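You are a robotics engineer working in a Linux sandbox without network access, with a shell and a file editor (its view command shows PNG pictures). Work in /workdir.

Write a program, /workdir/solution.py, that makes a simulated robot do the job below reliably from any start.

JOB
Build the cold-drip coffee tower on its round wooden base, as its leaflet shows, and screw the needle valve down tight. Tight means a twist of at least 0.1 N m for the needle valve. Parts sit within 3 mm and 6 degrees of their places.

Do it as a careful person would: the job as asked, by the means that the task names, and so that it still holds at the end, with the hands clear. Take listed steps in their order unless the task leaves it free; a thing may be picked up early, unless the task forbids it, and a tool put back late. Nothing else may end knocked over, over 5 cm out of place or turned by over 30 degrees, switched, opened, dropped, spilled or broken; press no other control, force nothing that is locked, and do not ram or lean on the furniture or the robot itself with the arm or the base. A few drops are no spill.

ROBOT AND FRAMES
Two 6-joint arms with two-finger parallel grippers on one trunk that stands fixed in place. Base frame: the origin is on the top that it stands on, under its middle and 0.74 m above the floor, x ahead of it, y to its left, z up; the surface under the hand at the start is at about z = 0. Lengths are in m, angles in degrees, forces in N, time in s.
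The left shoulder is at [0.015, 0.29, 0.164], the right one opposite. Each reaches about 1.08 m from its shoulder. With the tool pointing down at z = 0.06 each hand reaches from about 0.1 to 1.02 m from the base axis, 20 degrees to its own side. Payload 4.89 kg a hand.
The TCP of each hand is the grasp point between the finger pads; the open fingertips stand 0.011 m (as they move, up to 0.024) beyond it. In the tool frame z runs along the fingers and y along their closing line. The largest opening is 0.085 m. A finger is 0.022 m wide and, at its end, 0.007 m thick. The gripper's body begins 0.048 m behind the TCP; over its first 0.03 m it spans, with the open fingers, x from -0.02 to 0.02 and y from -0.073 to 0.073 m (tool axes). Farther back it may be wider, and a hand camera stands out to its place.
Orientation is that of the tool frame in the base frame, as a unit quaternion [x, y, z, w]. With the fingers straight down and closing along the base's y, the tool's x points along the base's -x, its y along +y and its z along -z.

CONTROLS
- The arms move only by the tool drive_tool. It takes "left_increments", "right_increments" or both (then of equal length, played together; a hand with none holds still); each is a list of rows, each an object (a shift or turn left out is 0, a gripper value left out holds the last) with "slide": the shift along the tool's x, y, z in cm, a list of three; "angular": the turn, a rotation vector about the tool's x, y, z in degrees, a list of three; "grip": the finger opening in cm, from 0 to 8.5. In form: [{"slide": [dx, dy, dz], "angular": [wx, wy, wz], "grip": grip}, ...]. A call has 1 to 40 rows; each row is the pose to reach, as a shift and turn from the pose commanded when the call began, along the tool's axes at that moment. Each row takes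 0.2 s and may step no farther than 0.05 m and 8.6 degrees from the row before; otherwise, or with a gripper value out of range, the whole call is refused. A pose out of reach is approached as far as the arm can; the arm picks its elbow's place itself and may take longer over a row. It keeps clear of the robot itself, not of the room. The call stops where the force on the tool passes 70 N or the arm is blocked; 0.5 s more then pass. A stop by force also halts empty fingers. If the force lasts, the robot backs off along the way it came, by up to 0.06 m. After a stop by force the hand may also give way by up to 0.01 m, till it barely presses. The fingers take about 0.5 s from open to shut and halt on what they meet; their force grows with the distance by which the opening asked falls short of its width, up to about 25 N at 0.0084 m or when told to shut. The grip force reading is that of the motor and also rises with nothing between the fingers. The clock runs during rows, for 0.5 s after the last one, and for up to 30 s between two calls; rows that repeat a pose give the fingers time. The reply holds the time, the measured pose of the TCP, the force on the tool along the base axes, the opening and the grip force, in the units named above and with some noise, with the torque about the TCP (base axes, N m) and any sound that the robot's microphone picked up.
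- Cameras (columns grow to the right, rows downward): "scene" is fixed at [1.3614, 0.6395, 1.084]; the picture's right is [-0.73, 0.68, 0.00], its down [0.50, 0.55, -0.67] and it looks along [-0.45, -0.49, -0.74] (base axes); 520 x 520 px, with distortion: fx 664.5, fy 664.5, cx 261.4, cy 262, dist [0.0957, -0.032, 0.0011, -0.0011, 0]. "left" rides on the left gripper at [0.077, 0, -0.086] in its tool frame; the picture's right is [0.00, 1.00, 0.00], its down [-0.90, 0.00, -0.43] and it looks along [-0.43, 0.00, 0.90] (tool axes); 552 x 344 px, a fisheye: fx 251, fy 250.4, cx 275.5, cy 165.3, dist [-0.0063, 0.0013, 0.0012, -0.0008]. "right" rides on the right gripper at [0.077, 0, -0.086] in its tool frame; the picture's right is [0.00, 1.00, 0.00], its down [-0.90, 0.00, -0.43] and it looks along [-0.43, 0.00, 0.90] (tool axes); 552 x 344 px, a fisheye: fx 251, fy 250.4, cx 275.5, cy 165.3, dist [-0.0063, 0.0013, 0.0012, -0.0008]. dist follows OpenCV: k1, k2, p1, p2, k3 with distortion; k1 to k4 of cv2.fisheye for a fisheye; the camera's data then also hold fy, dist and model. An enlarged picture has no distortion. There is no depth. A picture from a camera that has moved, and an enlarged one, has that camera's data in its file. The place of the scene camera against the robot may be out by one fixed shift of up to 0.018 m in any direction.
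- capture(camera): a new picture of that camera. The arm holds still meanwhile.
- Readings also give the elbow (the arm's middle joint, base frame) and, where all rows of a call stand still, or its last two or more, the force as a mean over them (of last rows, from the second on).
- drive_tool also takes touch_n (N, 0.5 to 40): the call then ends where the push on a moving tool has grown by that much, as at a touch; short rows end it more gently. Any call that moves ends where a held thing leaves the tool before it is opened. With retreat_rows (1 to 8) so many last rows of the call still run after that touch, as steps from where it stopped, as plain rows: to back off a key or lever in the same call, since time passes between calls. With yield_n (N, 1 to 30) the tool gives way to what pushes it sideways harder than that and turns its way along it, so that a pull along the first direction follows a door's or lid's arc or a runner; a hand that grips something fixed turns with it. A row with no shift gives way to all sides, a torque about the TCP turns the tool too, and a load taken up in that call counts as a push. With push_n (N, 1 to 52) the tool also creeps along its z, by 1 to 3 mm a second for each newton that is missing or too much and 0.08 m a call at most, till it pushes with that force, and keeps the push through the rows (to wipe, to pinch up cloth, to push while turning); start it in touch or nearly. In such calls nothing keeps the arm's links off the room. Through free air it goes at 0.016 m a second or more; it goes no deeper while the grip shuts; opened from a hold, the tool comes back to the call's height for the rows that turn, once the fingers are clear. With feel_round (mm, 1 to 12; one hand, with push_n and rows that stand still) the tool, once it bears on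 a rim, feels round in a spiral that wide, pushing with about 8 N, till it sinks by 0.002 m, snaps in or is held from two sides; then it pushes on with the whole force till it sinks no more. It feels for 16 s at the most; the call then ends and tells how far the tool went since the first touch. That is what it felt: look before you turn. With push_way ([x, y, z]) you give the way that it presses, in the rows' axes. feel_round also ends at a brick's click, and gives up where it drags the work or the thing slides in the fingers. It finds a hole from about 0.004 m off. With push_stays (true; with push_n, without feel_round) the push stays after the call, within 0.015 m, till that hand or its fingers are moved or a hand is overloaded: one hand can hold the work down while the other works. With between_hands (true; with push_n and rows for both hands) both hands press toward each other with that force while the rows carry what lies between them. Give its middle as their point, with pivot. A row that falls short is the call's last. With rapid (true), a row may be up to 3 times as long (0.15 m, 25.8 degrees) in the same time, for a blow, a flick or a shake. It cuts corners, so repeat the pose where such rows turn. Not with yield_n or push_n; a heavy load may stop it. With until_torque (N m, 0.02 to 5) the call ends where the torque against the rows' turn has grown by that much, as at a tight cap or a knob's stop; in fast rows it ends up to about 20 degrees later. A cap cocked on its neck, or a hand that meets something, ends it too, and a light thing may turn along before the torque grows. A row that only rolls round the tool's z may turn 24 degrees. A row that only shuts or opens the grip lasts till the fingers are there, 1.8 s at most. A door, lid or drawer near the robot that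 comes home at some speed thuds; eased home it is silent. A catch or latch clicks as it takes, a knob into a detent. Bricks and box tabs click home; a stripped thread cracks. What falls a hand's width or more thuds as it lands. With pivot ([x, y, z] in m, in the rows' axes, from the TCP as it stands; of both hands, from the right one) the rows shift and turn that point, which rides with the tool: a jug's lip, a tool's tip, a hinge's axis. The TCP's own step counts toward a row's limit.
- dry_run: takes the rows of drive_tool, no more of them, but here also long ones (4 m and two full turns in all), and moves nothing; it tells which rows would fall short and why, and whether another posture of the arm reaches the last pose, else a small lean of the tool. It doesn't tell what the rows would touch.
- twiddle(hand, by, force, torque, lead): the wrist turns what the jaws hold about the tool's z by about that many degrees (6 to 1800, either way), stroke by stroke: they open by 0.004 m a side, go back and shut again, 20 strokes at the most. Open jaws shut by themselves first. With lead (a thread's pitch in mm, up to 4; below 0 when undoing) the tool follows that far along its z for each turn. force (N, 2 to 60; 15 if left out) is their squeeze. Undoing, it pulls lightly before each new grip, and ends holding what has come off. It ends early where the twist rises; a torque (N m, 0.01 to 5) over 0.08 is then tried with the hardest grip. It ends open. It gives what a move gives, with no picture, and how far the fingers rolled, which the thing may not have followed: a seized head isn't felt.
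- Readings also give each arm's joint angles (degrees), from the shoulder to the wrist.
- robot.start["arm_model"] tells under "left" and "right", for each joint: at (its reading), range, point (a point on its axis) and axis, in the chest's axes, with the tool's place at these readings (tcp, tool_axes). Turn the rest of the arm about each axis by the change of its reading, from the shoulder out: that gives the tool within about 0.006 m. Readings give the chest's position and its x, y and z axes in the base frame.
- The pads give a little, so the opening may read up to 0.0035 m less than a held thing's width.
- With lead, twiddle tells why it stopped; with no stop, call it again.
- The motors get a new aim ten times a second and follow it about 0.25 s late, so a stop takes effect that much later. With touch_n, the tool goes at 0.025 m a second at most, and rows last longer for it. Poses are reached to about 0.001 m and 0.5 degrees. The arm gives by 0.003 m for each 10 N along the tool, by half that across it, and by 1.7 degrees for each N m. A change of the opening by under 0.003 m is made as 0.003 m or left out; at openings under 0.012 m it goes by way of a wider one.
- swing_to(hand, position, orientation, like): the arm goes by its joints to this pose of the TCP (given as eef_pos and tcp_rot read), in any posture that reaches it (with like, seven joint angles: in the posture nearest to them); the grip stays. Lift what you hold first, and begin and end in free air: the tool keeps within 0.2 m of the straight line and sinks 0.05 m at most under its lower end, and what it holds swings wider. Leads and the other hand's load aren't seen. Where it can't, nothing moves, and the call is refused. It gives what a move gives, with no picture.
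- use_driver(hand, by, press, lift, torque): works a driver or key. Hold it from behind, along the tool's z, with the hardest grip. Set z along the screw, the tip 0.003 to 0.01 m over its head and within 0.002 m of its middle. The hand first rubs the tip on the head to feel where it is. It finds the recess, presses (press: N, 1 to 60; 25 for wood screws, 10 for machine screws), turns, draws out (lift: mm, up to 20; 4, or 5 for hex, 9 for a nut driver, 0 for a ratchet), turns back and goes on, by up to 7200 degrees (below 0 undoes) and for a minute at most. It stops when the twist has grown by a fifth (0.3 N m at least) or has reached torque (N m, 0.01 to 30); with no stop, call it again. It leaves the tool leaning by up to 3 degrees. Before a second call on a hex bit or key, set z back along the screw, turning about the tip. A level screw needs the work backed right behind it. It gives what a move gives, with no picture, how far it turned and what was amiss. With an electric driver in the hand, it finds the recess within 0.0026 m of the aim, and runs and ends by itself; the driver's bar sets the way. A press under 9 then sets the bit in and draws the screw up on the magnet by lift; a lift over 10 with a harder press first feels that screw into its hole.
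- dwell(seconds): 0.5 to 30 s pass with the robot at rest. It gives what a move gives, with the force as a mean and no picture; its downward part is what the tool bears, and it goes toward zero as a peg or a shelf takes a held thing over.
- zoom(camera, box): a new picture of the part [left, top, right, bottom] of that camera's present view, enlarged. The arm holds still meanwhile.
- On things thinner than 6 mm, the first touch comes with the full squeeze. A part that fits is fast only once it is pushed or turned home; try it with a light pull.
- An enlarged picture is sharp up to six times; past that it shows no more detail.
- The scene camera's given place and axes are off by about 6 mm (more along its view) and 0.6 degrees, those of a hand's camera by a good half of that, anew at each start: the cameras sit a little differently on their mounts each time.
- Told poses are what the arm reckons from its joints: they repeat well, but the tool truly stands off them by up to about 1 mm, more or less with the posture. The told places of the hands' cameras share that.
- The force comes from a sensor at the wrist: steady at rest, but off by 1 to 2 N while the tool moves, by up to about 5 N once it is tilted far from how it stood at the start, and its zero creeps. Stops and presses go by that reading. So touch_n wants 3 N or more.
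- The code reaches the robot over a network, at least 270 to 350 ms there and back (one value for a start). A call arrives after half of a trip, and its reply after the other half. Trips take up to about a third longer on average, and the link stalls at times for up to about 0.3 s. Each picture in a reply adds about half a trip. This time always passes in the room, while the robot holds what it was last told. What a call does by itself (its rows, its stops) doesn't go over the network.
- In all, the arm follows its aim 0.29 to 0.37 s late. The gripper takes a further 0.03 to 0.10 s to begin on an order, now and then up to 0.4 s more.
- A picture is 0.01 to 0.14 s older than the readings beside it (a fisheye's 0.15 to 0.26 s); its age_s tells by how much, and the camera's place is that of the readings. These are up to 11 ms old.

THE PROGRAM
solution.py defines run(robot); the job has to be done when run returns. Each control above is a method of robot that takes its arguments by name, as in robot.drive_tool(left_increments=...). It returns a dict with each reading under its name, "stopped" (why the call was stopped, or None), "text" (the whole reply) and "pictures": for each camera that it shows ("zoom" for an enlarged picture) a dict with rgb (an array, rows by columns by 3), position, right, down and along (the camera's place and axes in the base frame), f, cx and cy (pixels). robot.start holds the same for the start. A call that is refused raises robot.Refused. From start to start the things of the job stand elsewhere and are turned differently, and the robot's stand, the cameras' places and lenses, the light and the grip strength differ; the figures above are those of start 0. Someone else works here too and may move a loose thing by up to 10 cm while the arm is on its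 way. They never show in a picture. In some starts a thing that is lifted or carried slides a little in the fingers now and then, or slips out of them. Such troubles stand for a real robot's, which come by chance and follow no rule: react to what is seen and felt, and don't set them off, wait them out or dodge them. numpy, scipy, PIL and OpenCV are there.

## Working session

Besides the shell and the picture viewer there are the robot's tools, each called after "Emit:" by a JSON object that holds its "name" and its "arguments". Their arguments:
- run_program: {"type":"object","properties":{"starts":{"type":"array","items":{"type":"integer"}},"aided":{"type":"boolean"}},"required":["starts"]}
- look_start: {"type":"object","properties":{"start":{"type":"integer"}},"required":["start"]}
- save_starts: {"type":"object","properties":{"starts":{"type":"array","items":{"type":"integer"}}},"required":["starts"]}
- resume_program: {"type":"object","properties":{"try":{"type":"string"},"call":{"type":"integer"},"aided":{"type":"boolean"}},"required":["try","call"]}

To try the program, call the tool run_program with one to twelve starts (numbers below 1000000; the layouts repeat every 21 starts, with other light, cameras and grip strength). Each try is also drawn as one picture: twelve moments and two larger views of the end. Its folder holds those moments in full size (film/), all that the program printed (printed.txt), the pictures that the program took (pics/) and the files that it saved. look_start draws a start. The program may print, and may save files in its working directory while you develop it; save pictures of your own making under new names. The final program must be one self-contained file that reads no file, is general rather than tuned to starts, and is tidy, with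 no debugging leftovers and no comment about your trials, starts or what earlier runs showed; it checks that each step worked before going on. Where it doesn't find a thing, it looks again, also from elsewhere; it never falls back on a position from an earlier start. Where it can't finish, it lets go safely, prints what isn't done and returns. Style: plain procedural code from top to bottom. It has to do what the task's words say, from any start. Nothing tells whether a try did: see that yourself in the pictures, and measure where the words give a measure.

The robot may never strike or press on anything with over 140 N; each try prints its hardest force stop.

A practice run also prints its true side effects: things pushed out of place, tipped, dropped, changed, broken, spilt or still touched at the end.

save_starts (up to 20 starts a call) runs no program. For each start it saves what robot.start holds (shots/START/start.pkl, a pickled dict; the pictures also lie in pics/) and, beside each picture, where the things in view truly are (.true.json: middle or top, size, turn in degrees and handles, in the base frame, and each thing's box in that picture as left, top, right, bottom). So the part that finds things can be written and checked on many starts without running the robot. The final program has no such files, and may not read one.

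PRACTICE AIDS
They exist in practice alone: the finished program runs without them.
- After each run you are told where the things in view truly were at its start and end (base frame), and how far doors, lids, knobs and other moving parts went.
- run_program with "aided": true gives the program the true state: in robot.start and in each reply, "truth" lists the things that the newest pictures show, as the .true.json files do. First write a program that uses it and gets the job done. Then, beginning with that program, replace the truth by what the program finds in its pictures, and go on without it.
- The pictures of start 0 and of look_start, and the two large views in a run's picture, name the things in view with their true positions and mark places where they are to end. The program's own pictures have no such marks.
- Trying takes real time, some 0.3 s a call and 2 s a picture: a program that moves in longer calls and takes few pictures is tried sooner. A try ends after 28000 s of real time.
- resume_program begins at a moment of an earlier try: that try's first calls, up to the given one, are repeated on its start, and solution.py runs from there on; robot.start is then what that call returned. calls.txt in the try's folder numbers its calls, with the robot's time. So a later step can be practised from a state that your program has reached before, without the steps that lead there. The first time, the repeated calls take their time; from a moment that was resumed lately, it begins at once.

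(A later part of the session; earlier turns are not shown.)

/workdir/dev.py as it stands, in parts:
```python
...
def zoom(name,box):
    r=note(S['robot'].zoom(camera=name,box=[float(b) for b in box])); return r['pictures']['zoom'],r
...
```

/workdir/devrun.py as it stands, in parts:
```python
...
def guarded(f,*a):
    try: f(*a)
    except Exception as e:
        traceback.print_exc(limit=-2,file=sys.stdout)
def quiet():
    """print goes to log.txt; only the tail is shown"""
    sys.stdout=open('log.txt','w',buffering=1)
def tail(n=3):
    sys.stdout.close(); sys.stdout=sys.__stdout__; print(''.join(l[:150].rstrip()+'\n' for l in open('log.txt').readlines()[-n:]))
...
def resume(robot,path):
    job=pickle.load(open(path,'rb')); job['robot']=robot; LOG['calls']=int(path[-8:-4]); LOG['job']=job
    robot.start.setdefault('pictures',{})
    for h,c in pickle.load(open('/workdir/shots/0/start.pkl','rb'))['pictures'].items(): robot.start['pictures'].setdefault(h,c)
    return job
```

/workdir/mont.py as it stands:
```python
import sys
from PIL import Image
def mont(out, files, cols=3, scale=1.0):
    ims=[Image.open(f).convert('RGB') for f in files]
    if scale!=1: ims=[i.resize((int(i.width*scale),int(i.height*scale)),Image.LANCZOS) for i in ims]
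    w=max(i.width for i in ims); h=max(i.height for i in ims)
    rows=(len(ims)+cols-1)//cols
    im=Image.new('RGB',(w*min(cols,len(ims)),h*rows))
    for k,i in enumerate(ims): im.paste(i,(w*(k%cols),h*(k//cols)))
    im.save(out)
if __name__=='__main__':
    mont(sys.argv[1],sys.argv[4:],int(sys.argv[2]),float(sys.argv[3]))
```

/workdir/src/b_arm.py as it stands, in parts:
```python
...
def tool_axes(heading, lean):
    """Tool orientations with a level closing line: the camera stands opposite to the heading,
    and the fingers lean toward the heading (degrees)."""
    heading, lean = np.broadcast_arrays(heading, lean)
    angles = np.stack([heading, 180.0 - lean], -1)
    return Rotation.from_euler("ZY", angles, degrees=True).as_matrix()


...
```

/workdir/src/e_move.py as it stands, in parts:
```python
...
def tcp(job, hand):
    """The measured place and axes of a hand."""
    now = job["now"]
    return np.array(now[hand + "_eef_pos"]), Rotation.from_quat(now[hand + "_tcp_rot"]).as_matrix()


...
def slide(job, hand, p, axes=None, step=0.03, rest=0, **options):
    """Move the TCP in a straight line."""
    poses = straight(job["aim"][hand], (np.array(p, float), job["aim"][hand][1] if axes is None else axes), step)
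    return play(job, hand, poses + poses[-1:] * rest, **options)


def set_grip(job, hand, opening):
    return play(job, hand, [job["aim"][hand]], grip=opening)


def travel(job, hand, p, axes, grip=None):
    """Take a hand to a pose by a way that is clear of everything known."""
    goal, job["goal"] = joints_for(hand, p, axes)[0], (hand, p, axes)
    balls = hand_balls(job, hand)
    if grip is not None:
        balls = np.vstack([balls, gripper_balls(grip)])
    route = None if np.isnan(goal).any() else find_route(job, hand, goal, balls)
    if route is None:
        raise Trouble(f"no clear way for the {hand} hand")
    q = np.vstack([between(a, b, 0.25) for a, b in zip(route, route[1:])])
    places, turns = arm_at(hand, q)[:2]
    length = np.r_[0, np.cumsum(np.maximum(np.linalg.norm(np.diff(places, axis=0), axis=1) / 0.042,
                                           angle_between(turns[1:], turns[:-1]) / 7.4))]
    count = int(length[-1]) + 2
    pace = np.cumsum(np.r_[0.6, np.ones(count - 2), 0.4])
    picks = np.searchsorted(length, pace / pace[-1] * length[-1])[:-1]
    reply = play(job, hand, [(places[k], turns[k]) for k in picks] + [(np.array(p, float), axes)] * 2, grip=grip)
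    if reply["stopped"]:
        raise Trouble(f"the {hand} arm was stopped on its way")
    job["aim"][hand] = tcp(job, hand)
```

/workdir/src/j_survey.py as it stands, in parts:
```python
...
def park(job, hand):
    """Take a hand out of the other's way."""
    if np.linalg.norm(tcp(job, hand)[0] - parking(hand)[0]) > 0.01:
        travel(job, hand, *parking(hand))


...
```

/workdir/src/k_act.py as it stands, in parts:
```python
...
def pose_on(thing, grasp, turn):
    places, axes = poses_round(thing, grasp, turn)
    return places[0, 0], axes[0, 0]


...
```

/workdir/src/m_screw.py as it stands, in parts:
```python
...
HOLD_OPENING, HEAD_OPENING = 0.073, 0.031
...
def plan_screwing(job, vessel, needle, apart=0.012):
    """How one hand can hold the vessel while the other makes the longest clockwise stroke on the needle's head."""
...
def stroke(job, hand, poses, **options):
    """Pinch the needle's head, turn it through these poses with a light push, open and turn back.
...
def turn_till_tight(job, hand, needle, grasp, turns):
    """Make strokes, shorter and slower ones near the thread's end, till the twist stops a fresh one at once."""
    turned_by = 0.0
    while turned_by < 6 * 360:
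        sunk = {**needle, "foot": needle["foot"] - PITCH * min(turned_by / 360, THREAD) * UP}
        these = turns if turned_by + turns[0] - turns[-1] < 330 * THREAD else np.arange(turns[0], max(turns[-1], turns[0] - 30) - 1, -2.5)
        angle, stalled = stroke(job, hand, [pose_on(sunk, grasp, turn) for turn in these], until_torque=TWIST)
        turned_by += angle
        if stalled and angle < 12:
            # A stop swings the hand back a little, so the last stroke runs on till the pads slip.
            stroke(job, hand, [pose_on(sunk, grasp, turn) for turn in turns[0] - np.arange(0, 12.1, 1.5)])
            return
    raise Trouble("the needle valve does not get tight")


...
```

```bash
cd /workdir; cut -c1-170 runs/032_start0/log.txt | grep -v "w=3[01]"
```

```text
[7.7, 41.5, 0.0, 79.7, 184.3, 34.5, 157.3] [[  7.7338  41.471   79.7047 184.294   34.5266 157.3148]] (array([[ 0.7926, -0.0155,  0.3064]]), array([[[ 0.1033, -0.9149,  0.
        [-0.2345, -0.4036, -0.8844],
        [ 0.9666, -0.0002, -0.2563]]])) (array([ 0.7924, -0.0159,  0.3067]), array([[ 0.1031, -0.915 ,  0.3901],
       [-0.2346, -0.4035, -0.8844],
       [ 0.9666, -0.0003, -0.2563]]))
      562 drive r  z=342.8 F=[-2.3 -2.0 2.8] M=[0.07 -0.27 -0.21] w=22.0 g=25 
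      563 drive r until_torque z=342.9 F=[-2.5 -2.0 4.4] M=[0.09 -0.14 -0.14] w=22.0 g=25 
  stroke 29.96 
      566 drive r  z=342.0 F=[-1.2 -0.8 0.6] M=[0.01 -0.19 -0.12] w=21.5 g=25 
      567 drive r until_torque z=342.0 F=[-1.4 -0.4 2.5] M=[0.11 -0.08 0.00] w=21.5 g=25 
  stroke 30.28 
      570 drive r  z=341.6 F=[-2.1 -0.8 1.0] M=[0.02 -0.18 -0.06] w=22.0 g=26 
      571 drive r until_torque z=341.4 F=[-1.5 -1.2 0.5] M=[0.07 -0.16 0.07] w=21.5 g=25 
  stroke 29.58 
      574 drive r  z=342.0 F=[-2.0 -0.7 0.8] M=[0.00 -0.25 -0.18] w=22.0 g=25 
      575 drive r until_torque z=341.9 F=[-2.1 -0.3 0.1] M=[0.03 -0.22 -0.32] w=22.0 g=25 stopped in row 3 (right hand): the torque grew by the amount asked; the commande
  stroke 1.038 stopped in row 3 (right hand): the torque grew by the amount asked; the commanded pose is now the measured one
      578 drive r  z=342.0 F=[-2.4 -1.0 0.9] M=[0.02 -0.17 -0.16] w=22.0 g=25 
  stroke 11.05 
torque 0.15
      582 drive r  z=341.3 F=[-1.1 -0.5 0.7] M=[-0.01 -0.28 -0.18] w=22.0 g=24 
      583 drive r until_torque z=341.3 F=[-1.3 0.1 0.5] M=[-0.04 -0.21 -0.23] w=22.0 g=25 stopped in row 4 (right hand): the torque grew by the amount asked; the commande
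  stroke 0.6603 stopped in row 4 (right hand): the torque grew by the amount asked; the commanded pose is now the measured one
torque 0.19
      586 drive r  z=342.0 F=[-2.0 -1.3 1.8] M=[0.03 -0.23 -0.18] w=22.0 g=25 
      587 drive r until_torque z=342.0 F=[-2.8 0.0 0.7] M=[0.05 -0.22 -0.37] w=22.0 g=25 stopped in row 4 (right hand): the torque grew by the amount asked; the commanded
  stroke 0.2895 stopped in row 4 (right hand): the torque grew by the amount asked; the commanded pose is now the measured one
torque 0.23
      590 drive r  z=342.3 F=[-3.0 -1.4 2.5] M=[0.04 -0.24 -0.22] w=22.0 g=25 
      591 drive r until_torque z=342.3 F=[-1.2 -0.6 0.9] M=[0.03 -0.15 -0.13] w=22.0 g=24 stopped in row 4 (right hand): the torque grew by the amount asked; the commande
  stroke 1.803 stopped in row 4 (right hand): the torque grew by the amount asked; the commanded pose is now the measured one
torque 0.27
      594 drive r  z=341.6 F=[-1.3 -0.4 0.0] M=[0.05 -0.23 -0.17] w=22.0 g=25 
      595 drive r until_torque z=341.5 F=[-1.6 -0.5 1.2] M=[0.04 -0.17 -0.19] w=22.0 g=25 stopped in row 10 (right hand): the torque grew by the amount asked; the command
  stroke 7.726 stopped in row 10 (right hand): the torque grew by the amount asked; the commanded pose is now the measured one
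torque 0.32
      598 drive r  z=341.6 F=[-1.5 -1.2 0.9] M=[0.03 -0.06 -0.22] w=21.5 g=25 
      599 drive r until_torque z=341.3 F=[-0.4 -0.2 3.3] M=[0.06 -0.13 0.06] w=21.5 g=25 
  stroke 11.51 
      602 drive r  z=341.4 F=[-0.7 -0.3 0.9] M=[-0.04 -0.18 -0.13] w=22.0 g=24 
  stroke 11.43 
[7.0, 50.4, 0.0, 21.5, 66.2, 50.5, -99.1]
      609 drive l  z=306.5 F=[-1.4 -2.5 -1.6] M=[-0.09 -0.10 0.28] w=73.1 g=0 
[7.4, 38.5, 0.0, 76.5, 176.7, 32.6, 155.6]
```

```bash
cd /workdir; sed -i 's/q = np.vstack(\[between(a, b, 0.25) for a, b in zip(route, route\[1:\])\])/q = np.vstack([between(a, b, 0.1) for a, b in zip(route, route[1:])])/' src/e_move.py
sed -i 's/turns\[0\] - np.arange(0, 12.1, 1.5)/turns[0] - np.arange(0, 9.1, 1.5)/' src/m_screw.py
cat > solution.py <<'EOF'
import sys; sys.path.insert(0,'/workdir')
from devrun import *
def show(r): print([t['name'] for t in r.get('truth',[])]); print([t for t in r.get('truth',[]) if 'needle' in t['name'] or 'valve' in t['name']])
def go(robot):
    job=resume(robot,'/workdir/runs/030_start0/job0561.pkl')
    vessel,nd=job['built'][-3],job['built'][-1]
    plan=plan_screwing(job,vessel,nd); nd['foot'][:2]+=[-0.0003,0.0002]
    job['now'].update({k:v for k,v in robot.start.items() if k.startswith(('left_','right_'))}); job['aim']={h:tcp(job,h) for h in SIDE}
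    h='right'; sunk={**nd,'foot':nd['foot']-0.0024*UP}
    P=lambda T:[pose_on(sunk,plan['grasp'],t) for t in T]
    for k in range(8):
        a,st=stroke(job,h,P(np.arange(130,99,-2.5)),until_torque=0.15)
        if st and a<12: break
    stroke(job,h,P(130-np.arange(0,9.1,1.5)))
    for side,opening,rise in (('right', HEAD_OPENING, 0.02), ('left', HOLD_OPENING, 0.05)):
        set_grip(job, side, opening)
        slide(job, side, job["aim"][side][0] + rise * UP, step=0.008)
        park(job, side)
    travel(job,'left',np.array([0.3,0.7,0.4]),tool_axes(60,20))
    show(robot.capture(camera='left'))
    show(robot.zoom(camera='scene',box=[225,160,265,200]))
    travel(job,'right',nd['foot']+[0.01,0,0.13],tool_axes(90,10))
    show(robot.capture(camera='right'))
    show(robot.zoom(camera='right',box=[235,130,315,210]))
    travel(job,'left',np.array([0.95,0.16,0.3]),tool_axes(-20,20))
    show(robot.capture(camera='scene'))
def run(robot):
    quiet(); guarded(go,robot); tail(1)
EOF
```

```text
(no output)
```

Emit:
{"name": "resume_program", "arguments": {"try": "030_start0", "call": 617, "aided": true}}

```text
start 0: the program ran to its end; ended at 1491 s after 29 calls; force stops 0; side effects: none; picture: runs/033_start0/film.png
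truly, at the start (base frame, m): tower base middle [0.797, -0.027, 0.01], turned 4.0 degrees; tower post middle [0.733, -0.193, 0.07], turned 90.0 degrees; tower post middle [0.687, -0.319, 0.07], turned 90.0 degrees; tower post middle [0.687, -0.277, 0.07], turned 90.0 degrees; tower post middle [0.687, -0.235, 0.07], turned 90.0 degrees; tower post middle [0.687, -0.193, 0.07], turned 90.0 degrees; tower post middle [0.687, -0.151, 0.07], turned 90.0 degrees; brass finial middle [0.795, -0.237, 0.013], turned 68.0 degrees; brass finial middle [0.805, -0.188, 0.013], turned -91.0 degrees; brass finial middle [0.663, 0.032, 0.013], turned -67.0 degrees; tower ring middle [0.946, 0.274, 0.01], turned 180.0 degrees; tower ring middle [0.752, 0.317, 0.01], turned -111.0 degrees; small carafe middle [0.774, 0.125, 0.036], turned 106.0 degrees; drip funnel middle [0.951, -0.019, 0.009], turned -165.0 degrees; amber coffee chamber middle [0.912, 0.107, 0.033], turned -37.0 degrees; stemmed filter middle [0.926, -0.118, 0.027], turned 155.0 degrees
truly, at the end (base frame, m): tower base middle [0.797, -0.027, 0.01], turned 4.0 degrees; tower post middle [0.751, -0.057, 0.182], turned 95.0 degrees; tower post middle [0.846, -0.051, 0.067], turned 143.0 degrees; tower post middle [0.792, 0.028, 0.068], turned 124.0 degrees; tower post middle [0.846, -0.051, 0.182], turned -156.0 degrees; tower post middle [0.793, 0.028, 0.182], turned 94.0 degrees; brass finial middle [0.751, -0.057, 0.254], turned 72.0 degrees; brass finial middle [0.846, -0.052, 0.254], turned 152.0 degrees; brass finial middle [0.793, 0.027, 0.254], turned -13.0 degrees; tower ring middle [0.796, -0.027, 0.125], turned 124.0 degrees; tower ring middle [0.797, -0.027, 0.24], turned 124.0 degrees; small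 carafe middle [0.796, -0.028, 0.052], turned 121.0 degrees; amber coffee chamber middle [0.797, -0.028, 0.14], turned -44.0 degrees; stemmed filter middle [0.797, -0.028, 0.138], turned -82.0 degrees; drip spreader middle [0.797, -0.027, 0.177], turned -39.0 degrees; blue water chamber middle [0.797, -0.028, 0.264], turned -27.0 degrees
devjob.Trouble: no clear way for the right hand
```

```bash
cd /workdir; grep -v "^      " runs/033_start0/log.txt | cut -c1-500
```

```text
  stroke 29.66 
  stroke 30.11 
  stroke 29.92 
  stroke 1.065 stopped in row 3 (right hand): the torque grew by the amount asked; the commanded pose is now the measured one
  stroke 8.287 
['tower base', 'tower post', 'tower post', 'tower post', 'tower post', 'tower post', 'tower post', 'brass finial', 'brass finial', 'brass finial', 'tower ring', 'tower ring', 'small carafe', 'amber coffee chamber', 'stemmed filter', 'drip spreader']
[]
['tower base', 'tower post', 'tower post', 'tower post', 'tower post', 'tower post', 'tower post', 'brass finial', 'brass finial', 'brass finial', 'tower ring', 'tower ring', 'small carafe', 'amber coffee chamber', 'stemmed filter', 'drip spreader']
[]
Traceback (most recent call last):
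  File "solution.py", line 22, in go
    travel(job,'right',nd['foot']+[0.01,0,0.13],tool_axes(90,10))
    ~~~~~~^^^^^^^^^^^^^^^^^^^^^^^^^^^^^^^^^^^^^^^^^^^^^^^^^^^^^^^
  File "/workdir/src/e_move.py", line 78, in travel
    raise Trouble(f"no clear way for the {hand} hand")
devjob.Trouble: no clear way for the right hand
```

```bash
cd /workdir; grep -v "@call" runs/021_start4/log.txt | cut -c1-200 | sed -n 1,75p; ls runs/021_start4/pics | wc -l
```

```text
plan surveyed
20 things 4 leaflets
  001 cal base agree 0.55 view 1.00 d=[0.3 0.1 1.8] rot=[0.0 0.0 -0.2] at [826.7 23.8 1.8]
  002 cal base agree 0.56 view 1.00 d=[-0.6 0.4 0.4] rot=[0.0 0.0 -0.2] at [825.8 24.1 0.4]
  003 cal base agree 0.55 view 1.00 d=[-0.9 0.2 0.8] rot=[0.0 0.0 -0.2] at [825.4 23.8 0.8]
  004 cal base agree 0.55 view 1.00 d=[0.8 -0.6 1.0] rot=[0.0 0.0 -0.1] at [827.2 23.0 1.0]
  005 cal base agree 0.60 view 1.00 d=[0.6 -0.3 0.9] rot=[0.0 0.0 -0.4] at [827.0 23.3 0.9]
  006 cal base agree 0.54 view 1.00 d=[1.2 -0.5 1.3] rot=[0.0 0.0 -0.4] at [827.6 23.1 1.3]
plan learnt
plan take needle merit=0.975 hand=right number=22 turn=30 opening=0.0362 lean=-10 shallow=0
  007 look needle agree 0.58 view 0.87 d=[4.8 1.4 -3.5] rot=[0.1 -2.4 -0.0] at [735.2 -99.2 1.5]
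      63 drive r touch_n z=108.7 F=[-0.4 0.5 0.7] M=[-0.06 -0.07 -0.01] w=36.0 g=0 
      64 drive r  z=108.9 F=[-0.1 0.6 0.8] M=[-0.08 -0.03 0.00] w=21.6 g=28 
plan pull lid right [1.0] [120.0] [0.0] [-39.0 -22.5]
  008 hold needle agree 0.63 view 0.88 d=[0.2 -0.9 -2.5] rot=[0.0 -0.3 0.0] at [925.9 -252.0 26.0]
  009 look lid agree 0.68 view 0.98 d=[-0.7 -1.3 1.5] rot=[0.0 0.0 0.0] at [950.5 -237.6 1.5]
      70 drive r touch_n z=118.7 F=[0.2 0.8 0.2] M=[-0.10 0.02 -0.03] w=21.6 g=28 
      71 drive r touch_n z=118.8 F=[0.6 0.9 -0.4] M=[-0.13 0.11 -0.04] w=21.6 g=28 
  010 look lid agree 0.06 view 0.84 d=[-0.5 -0.3 0.1] rot=[0.0 0.0 0.0] at [911.2 -260.2 0.1]
  search lid 2 [940.9 -243.6 0.0] [0.0 0.0 1.0]
plan pull lid right [1.0] [110.0] [0.0] [-30.3 -17.5]
  011 hold needle agree 0.65 view 0.88 d=[0.0 0.2 -0.3] rot=[0.0 0.0 0.0] at [915.1 -258.3 28.4]
  012 look lid agree 0.69 view 0.98 d=[-0.5 -1.0 1.6] rot=[0.0 0.0 0.0] at [940.4 -244.6 1.6]
      83 drive r touch_n z=118.8 F=[-0.3 0.5 0.1] M=[-0.06 -0.03 -0.01] w=21.6 g=28 
      84 drive r touch_n z=119.0 F=[0.5 0.8 0.3] M=[-0.07 0.06 -0.02] w=21.6 g=28 
  013 look lid agree 0.06 view 0.87 d=[1.1 -0.5 0.2] rot=[0.0 0.0 0.0] at [911.0 -262.7 0.2]
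  search lid 2 [932.3 -249.8 0.0] [0.0 0.0 1.0]
plan pull lid right [1.0] [100.0] [0.0] [-24.1 -6.5]
  014 hold needle agree 0.63 view 0.90 d=[0.4 0.0 0.2] rot=[-0.1 -0.1 -0.0] at [903.3 -258.0 28.8]
  015 look lid agree 0.69 view 0.99 d=[-0.6 -0.2 1.2] rot=[0.0 0.0 0.0] at [931.7 -250.1 1.2]
      96 drive r touch_n z=118.2 F=[0.4 0.8 0.2] M=[-0.12 0.05 -0.04] w=21.6 g=27 
      97 drive r touch_n z=118.9 F=[0.2 0.6 0.2] M=[-0.11 0.00 -0.03] w=21.6 g=28 
  016 look lid agree 0.05 view 0.81 d=[-3.9 -0.1 0.4] rot=[0.0 0.0 0.0] at [903.1 -256.7 0.4]
  search lid 2 [925.9 -251.9 0.0] [0.0 0.0 1.0]
plan pull lid right [1.0] [90.0] [0.0] [-14.5 -3.9]
  017 hold needle agree 0.64 view 0.89 d=[-0.2 0.2 0.3] rot=[0.1 0.0 0.0] at [896.3 -259.7 28.7]
  018 look lid agree 0.68 view 0.99 d=[-0.9 -0.5 1.5] rot=[0.0 0.0 0.0] at [925.0 -252.4 1.5]
      109 drive r touch_n z=118.3 F=[0.1 1.0 0.2] M=[-0.13 0.03 -0.02] w=21.6 g=28 
      110 drive r touch_n z=118.9 F=[0.7 1.4 0.3] M=[-0.15 0.06 -0.04] w=21.6 g=28 
  019 look lid agree 0.68 view 0.96 d=[9.6 1.7 1.4] rot=[0.0 0.0 0.0] at [919.9 -254.6 1.4]
plan pull lid right [1.0] [80.0] [0.0] [-9.7 -2.6]
  020 hold needle agree 0.64 view 0.90 d=[0.6 -0.2 -0.5] rot=[0.0 -0.0 0.0] at [890.5 -263.0 28.8]
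  021 look lid agree 0.69 view 0.96 d=[-0.2 0.2 1.4] rot=[0.0 0.0 0.0] at [919.6 -254.4 1.4]
      118 drive r touch_n z=118.6 F=[0.1 0.5 -0.2] M=[-0.07 0.02 -0.02] w=21.6 g=28 
      119 drive r touch_n z=119.1 F=[0.8 1.1 0.5] M=[-0.18 0.07 -0.05] w=21.6 g=28 
  022 look lid agree 0.69 view 0.92 d=[7.2 1.5 1.5] rot=[0.0 0.0 0.0] at [917.1 -255.5 1.5]
plan pull lid right [1.0] [80.0] [0.0] [-4.8 -1.3]
  023 hold needle agree 0.63 view 0.90 d=[-0.1 -0.1 0.4] rot=[-0.2 -0.0 -0.0] at [887.5 -264.2 29.4]
  024 look lid agree 0.69 view 0.96 d=[-0.0 0.1 1.3] rot=[0.0 0.0 0.0] at [917.0 -255.4 1.3]
      127 drive r touch_n z=118.3 F=[0.2 0.4 0.0] M=[-0.05 0.03 -0.02] w=21.6 g=28 
      128 drive r touch_n z=118.3 F=[0.3 0.6 -0.1] M=[-0.07 0.01 -0.04] w=21.6 g=27 
  025 look lid agree 0.71 view 0.86 d=[2.2 -0.6 1.3] rot=[0.0 0.0 0.0] at [913.5 -257.6 1.3]
plan pull lid right [1.0] [70.0] [0.0] [-4.8 1.3]
  026 hold needle agree 0.65 view 0.89 d=[-0.1 0.1 -0.2] rot=[0.1 0.0 0.0] at [883.9 -250.1 28.6]
  027 look lid agree 0.69 view 0.99 d=[-0.4 0.3 1.3] rot=[0.0 0.0 0.0] at [913.1 -257.3 1.3]
      136 drive r touch_n z=118.8 F=[-0.1 1.1 0.0] M=[-0.15 0.00 -0.02] w=21.6 g=28 
      137 drive r touch_n z=118.5 F=[0.3 0.6 -0.1] M=[-0.10 0.02 -0.05] w=21.6 g=28 
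  028 look lid agree 0.71 view 0.89 d=[2.3 -1.2 1.3] rot=[0.0 0.0 0.0] at [910.6 -257.2 1.3]
  029 hold needle agree 0.66 view 0.89 d=[0.2 0.2 0.4] rot=[0.1 0.2 -0.0] at [734.4 -99.0 39.3]
      145 drive r touch_n z=108.7 F=[-0.4 0.5 2.6] M=[-0.10 -0.03 -0.02] w=21.6 g=28 
  short [-0.5 -0.3 -2.3] 0
      146 drive r  z=107.6 F=[0.1 0.6 0.8] M=[-0.08 0.02 -0.01] w=28.8 g=0 
  030 done needle agree 0.61 view 0.87 d=[-1.0 0.4 -2.2] rot=[1.0 -2.8 0.0] at [734.2 -98.8 2.8]
plan staged
plan take carafe merit=0.996 hand=left number=23 turn=0 opening=0.06 lean=-5 shallow=0
  031 look carafe agree 0.61 view 1.00 d=[-0.2 -0.2 -1.0] rot=[0.0 0.0 0.0] at [748.6 184.5 -1.0]
      153 drive l touch_n z=78.1 F=[-0.4 -0.3 -0.1] M=[0.04 -0.06 0.01] w=60.5 g=0 
      154 drive l  z=78.1 F=[-0.6 -0.3 0.0] M=[0.04 -0.09 0.00] w=46.1 g=28 
      155 drive l  z=113.5 F=[-0.3 -0.1 0.1] M=[0.02 -0.05 -0.02] w=17.3 g=4 stopped in row 3 (left hand): the held thing left the tool; the commanded pose is now the measured one
  TROUBLE the carafe has slipped out of the fingers
  TRUTH @156 carafe now at [751 188 36]
  search carafe 2 None None
  search carafe 4 None None
  search carafe 16 [750.3 188.2 0.0] [0.0 0.0 1.0]
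plan take carafe merit=0.996 hand=left number=23 turn=0 opening=0.06 lean=-5 shallow=0
560
```

```bash
cd /workdir; ls runs/021_start4/pics | grep png | awk -F_ '{print $1}' | tr '\n' ' ' | cut -c1-900; echo; sed -n 153,166p runs/021_start4/calls.txt; grep -v "@call" runs/021_start4/log.txt | cut -c1-200 | grep -n "filter" | tail -30; ls runs/021_start4/*.pkl | grep job | tr '\n' ' '
```

```text
000 000 000 006 007 009 010 013 014 015 016 019 020 021 022 025 027 030 034 035 036 037 040 041 042 043 046 047 048 049 052 054 057 060 062 065 069 071 074 077 084 085 092 094 096 099 100 106 109 111 113 114 121 123 126 128 129 136 138 139 145 148 149 155 157 158 165 167 174 178 185 188 191 195 199 201 203 205 209 212 216 218 220 222 225 227 230 236 237 243 245 252 253 259 263 269 270 280 281 288 291 298 299 307 308 317 318 326 327 335 336 344 347 353 354 363 364 370 373 374 375 377 384 385 386 387 393 395 402 403 409 412 418 419 426 429 435 436 443 445 452 455 457 461 464 466 468 470 473 477 480 482 484 486 488 490 494 496 498 501 503 505 509 511 514 516 518 521 524 527 529 532 535 537 539 541 545 548 551 553 555 557 559 561 565 567 569 572 574 576 579 581 584 586 588 590 592 595 597 601 604 606 608 610 613 616 619 621 623 625 628 630 633 635 637 640 643 645 648 650 652 654 656 658 660 

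153 314.7 s drive_tool
154 316.7 s drive_tool
155 318.2 s drive_tool
156 321.5 s drive_tool
157 325.5 s drive_tool
158 325.8 s zoom
159 328.3 s drive_tool
160 328.6 s zoom
161 339.6 s drive_tool
162 344.4 s drive_tool
163 344.6 s zoom
164 349.6 s drive_tool
165 354.7 s drive_tool
166 355.0 s zoom
217:  TROUBLE the filter has not stayed in its place
218:plan take filter merit=0.454 hand=left number=23 turn=200 opening=0.0196 lean=-5 shallow=0
219:  085 look filter agree 0.71 view 0.79 d=[0.6 0.4 -0.7] rot=[0.0 0.0 0.0] at [826.2 24.9 115.1]
222:  TROUBLE the filter has slipped out of the fingers
223:  search filter 2 None None
224:  search filter 4 None None
225:  search filter 16 None None
228:  search filter 28 None None
229:  TROUBLE the filter cannot be found
230:  search filter 2 None None
231:  search filter 4 None None
232:  search filter 16 None None
234:  search filter 28 None None
235:  TROUBLE the filter cannot be found
236:  search filter 2 None None
237:  search filter 4 None None
238:  search filter 16 None None
240:  search filter 28 None None
241:  TROUBLE the filter cannot be found
242:  search filter 2 None None
243:  search filter 4 None None
244:  search filter 16 None None
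246:  search filter 28 None None
247:  TROUBLE the filter cannot be found
248:  search filter 2 None None
249:  search filter 4 None None
250:  search filter 16 None None
252:  search filter 28 None None
253:  TROUBLE the filter cannot be found
260:devjob.Trouble: the filter cannot be found
runs/021_start4/job0046.pkl runs/021_start4/job0059.pkl runs/021_start4/job0065.pkl runs/021_start4/job0078.pkl runs/021_start4/job0091.pkl runs/021_start4/job0104.pkl runs/021_start4/job0113.pkl runs/021_start4/job0122.pkl runs/021_start4/job0131.pkl runs/021_start4/job0148.pkl runs/021_start4/job0193.pkl runs/021_start4/job0208.pkl runs/021_start4/job0223.pkl runs/021_start4/job0250.pkl runs/021_start4/job0303.pkl runs/021_start4/job0333.pkl runs/021_start4/job0350.pkl runs/021_start4/job0365.pkl runs/021_start4/job0381.pkl runs/021_start4/job0397.pkl 
```

```bash
cd /workdir; ls runs/021_start4/pics | grep -E "^(15[578]|16[57]|17[48])" ; ./py mont.py tmp/m.png 4 0.6 runs/021_start4/pics/155_*.png runs/021_start4/pics/157_*.png runs/021_start4/pics/158_*.png runs/021_start4/pics/165_*.png runs/021_start4/pics/167_*.png runs/021_start4/pics/174_*.png runs/021_start4/pics/178_*.png runs/021_start4/pics/185_*.png; cat runs/021_start4/pics/157_*.json | head -c 600
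```

```text
155_zoom.json
155_zoom.png
157_zoom.json
157_zoom.png
158_zoom.json
158_zoom.png
165_zoom.json
165_zoom.png
167_zoom.json
167_zoom.png
174_zoom.json
174_zoom.png
178_zoom.json
178_zoom.png
{"position": [0.8954, -0.3086, 0.2333], "right": [-0.9849, -0.1736, 0.0051], "down": [-0.1655, 0.9472, 0.2747], "along": [-0.0525, 0.2696, -0.9615], "f": 758.1, "cx": 275.2, "cy": 207.4, "age_s": 0.201}
```

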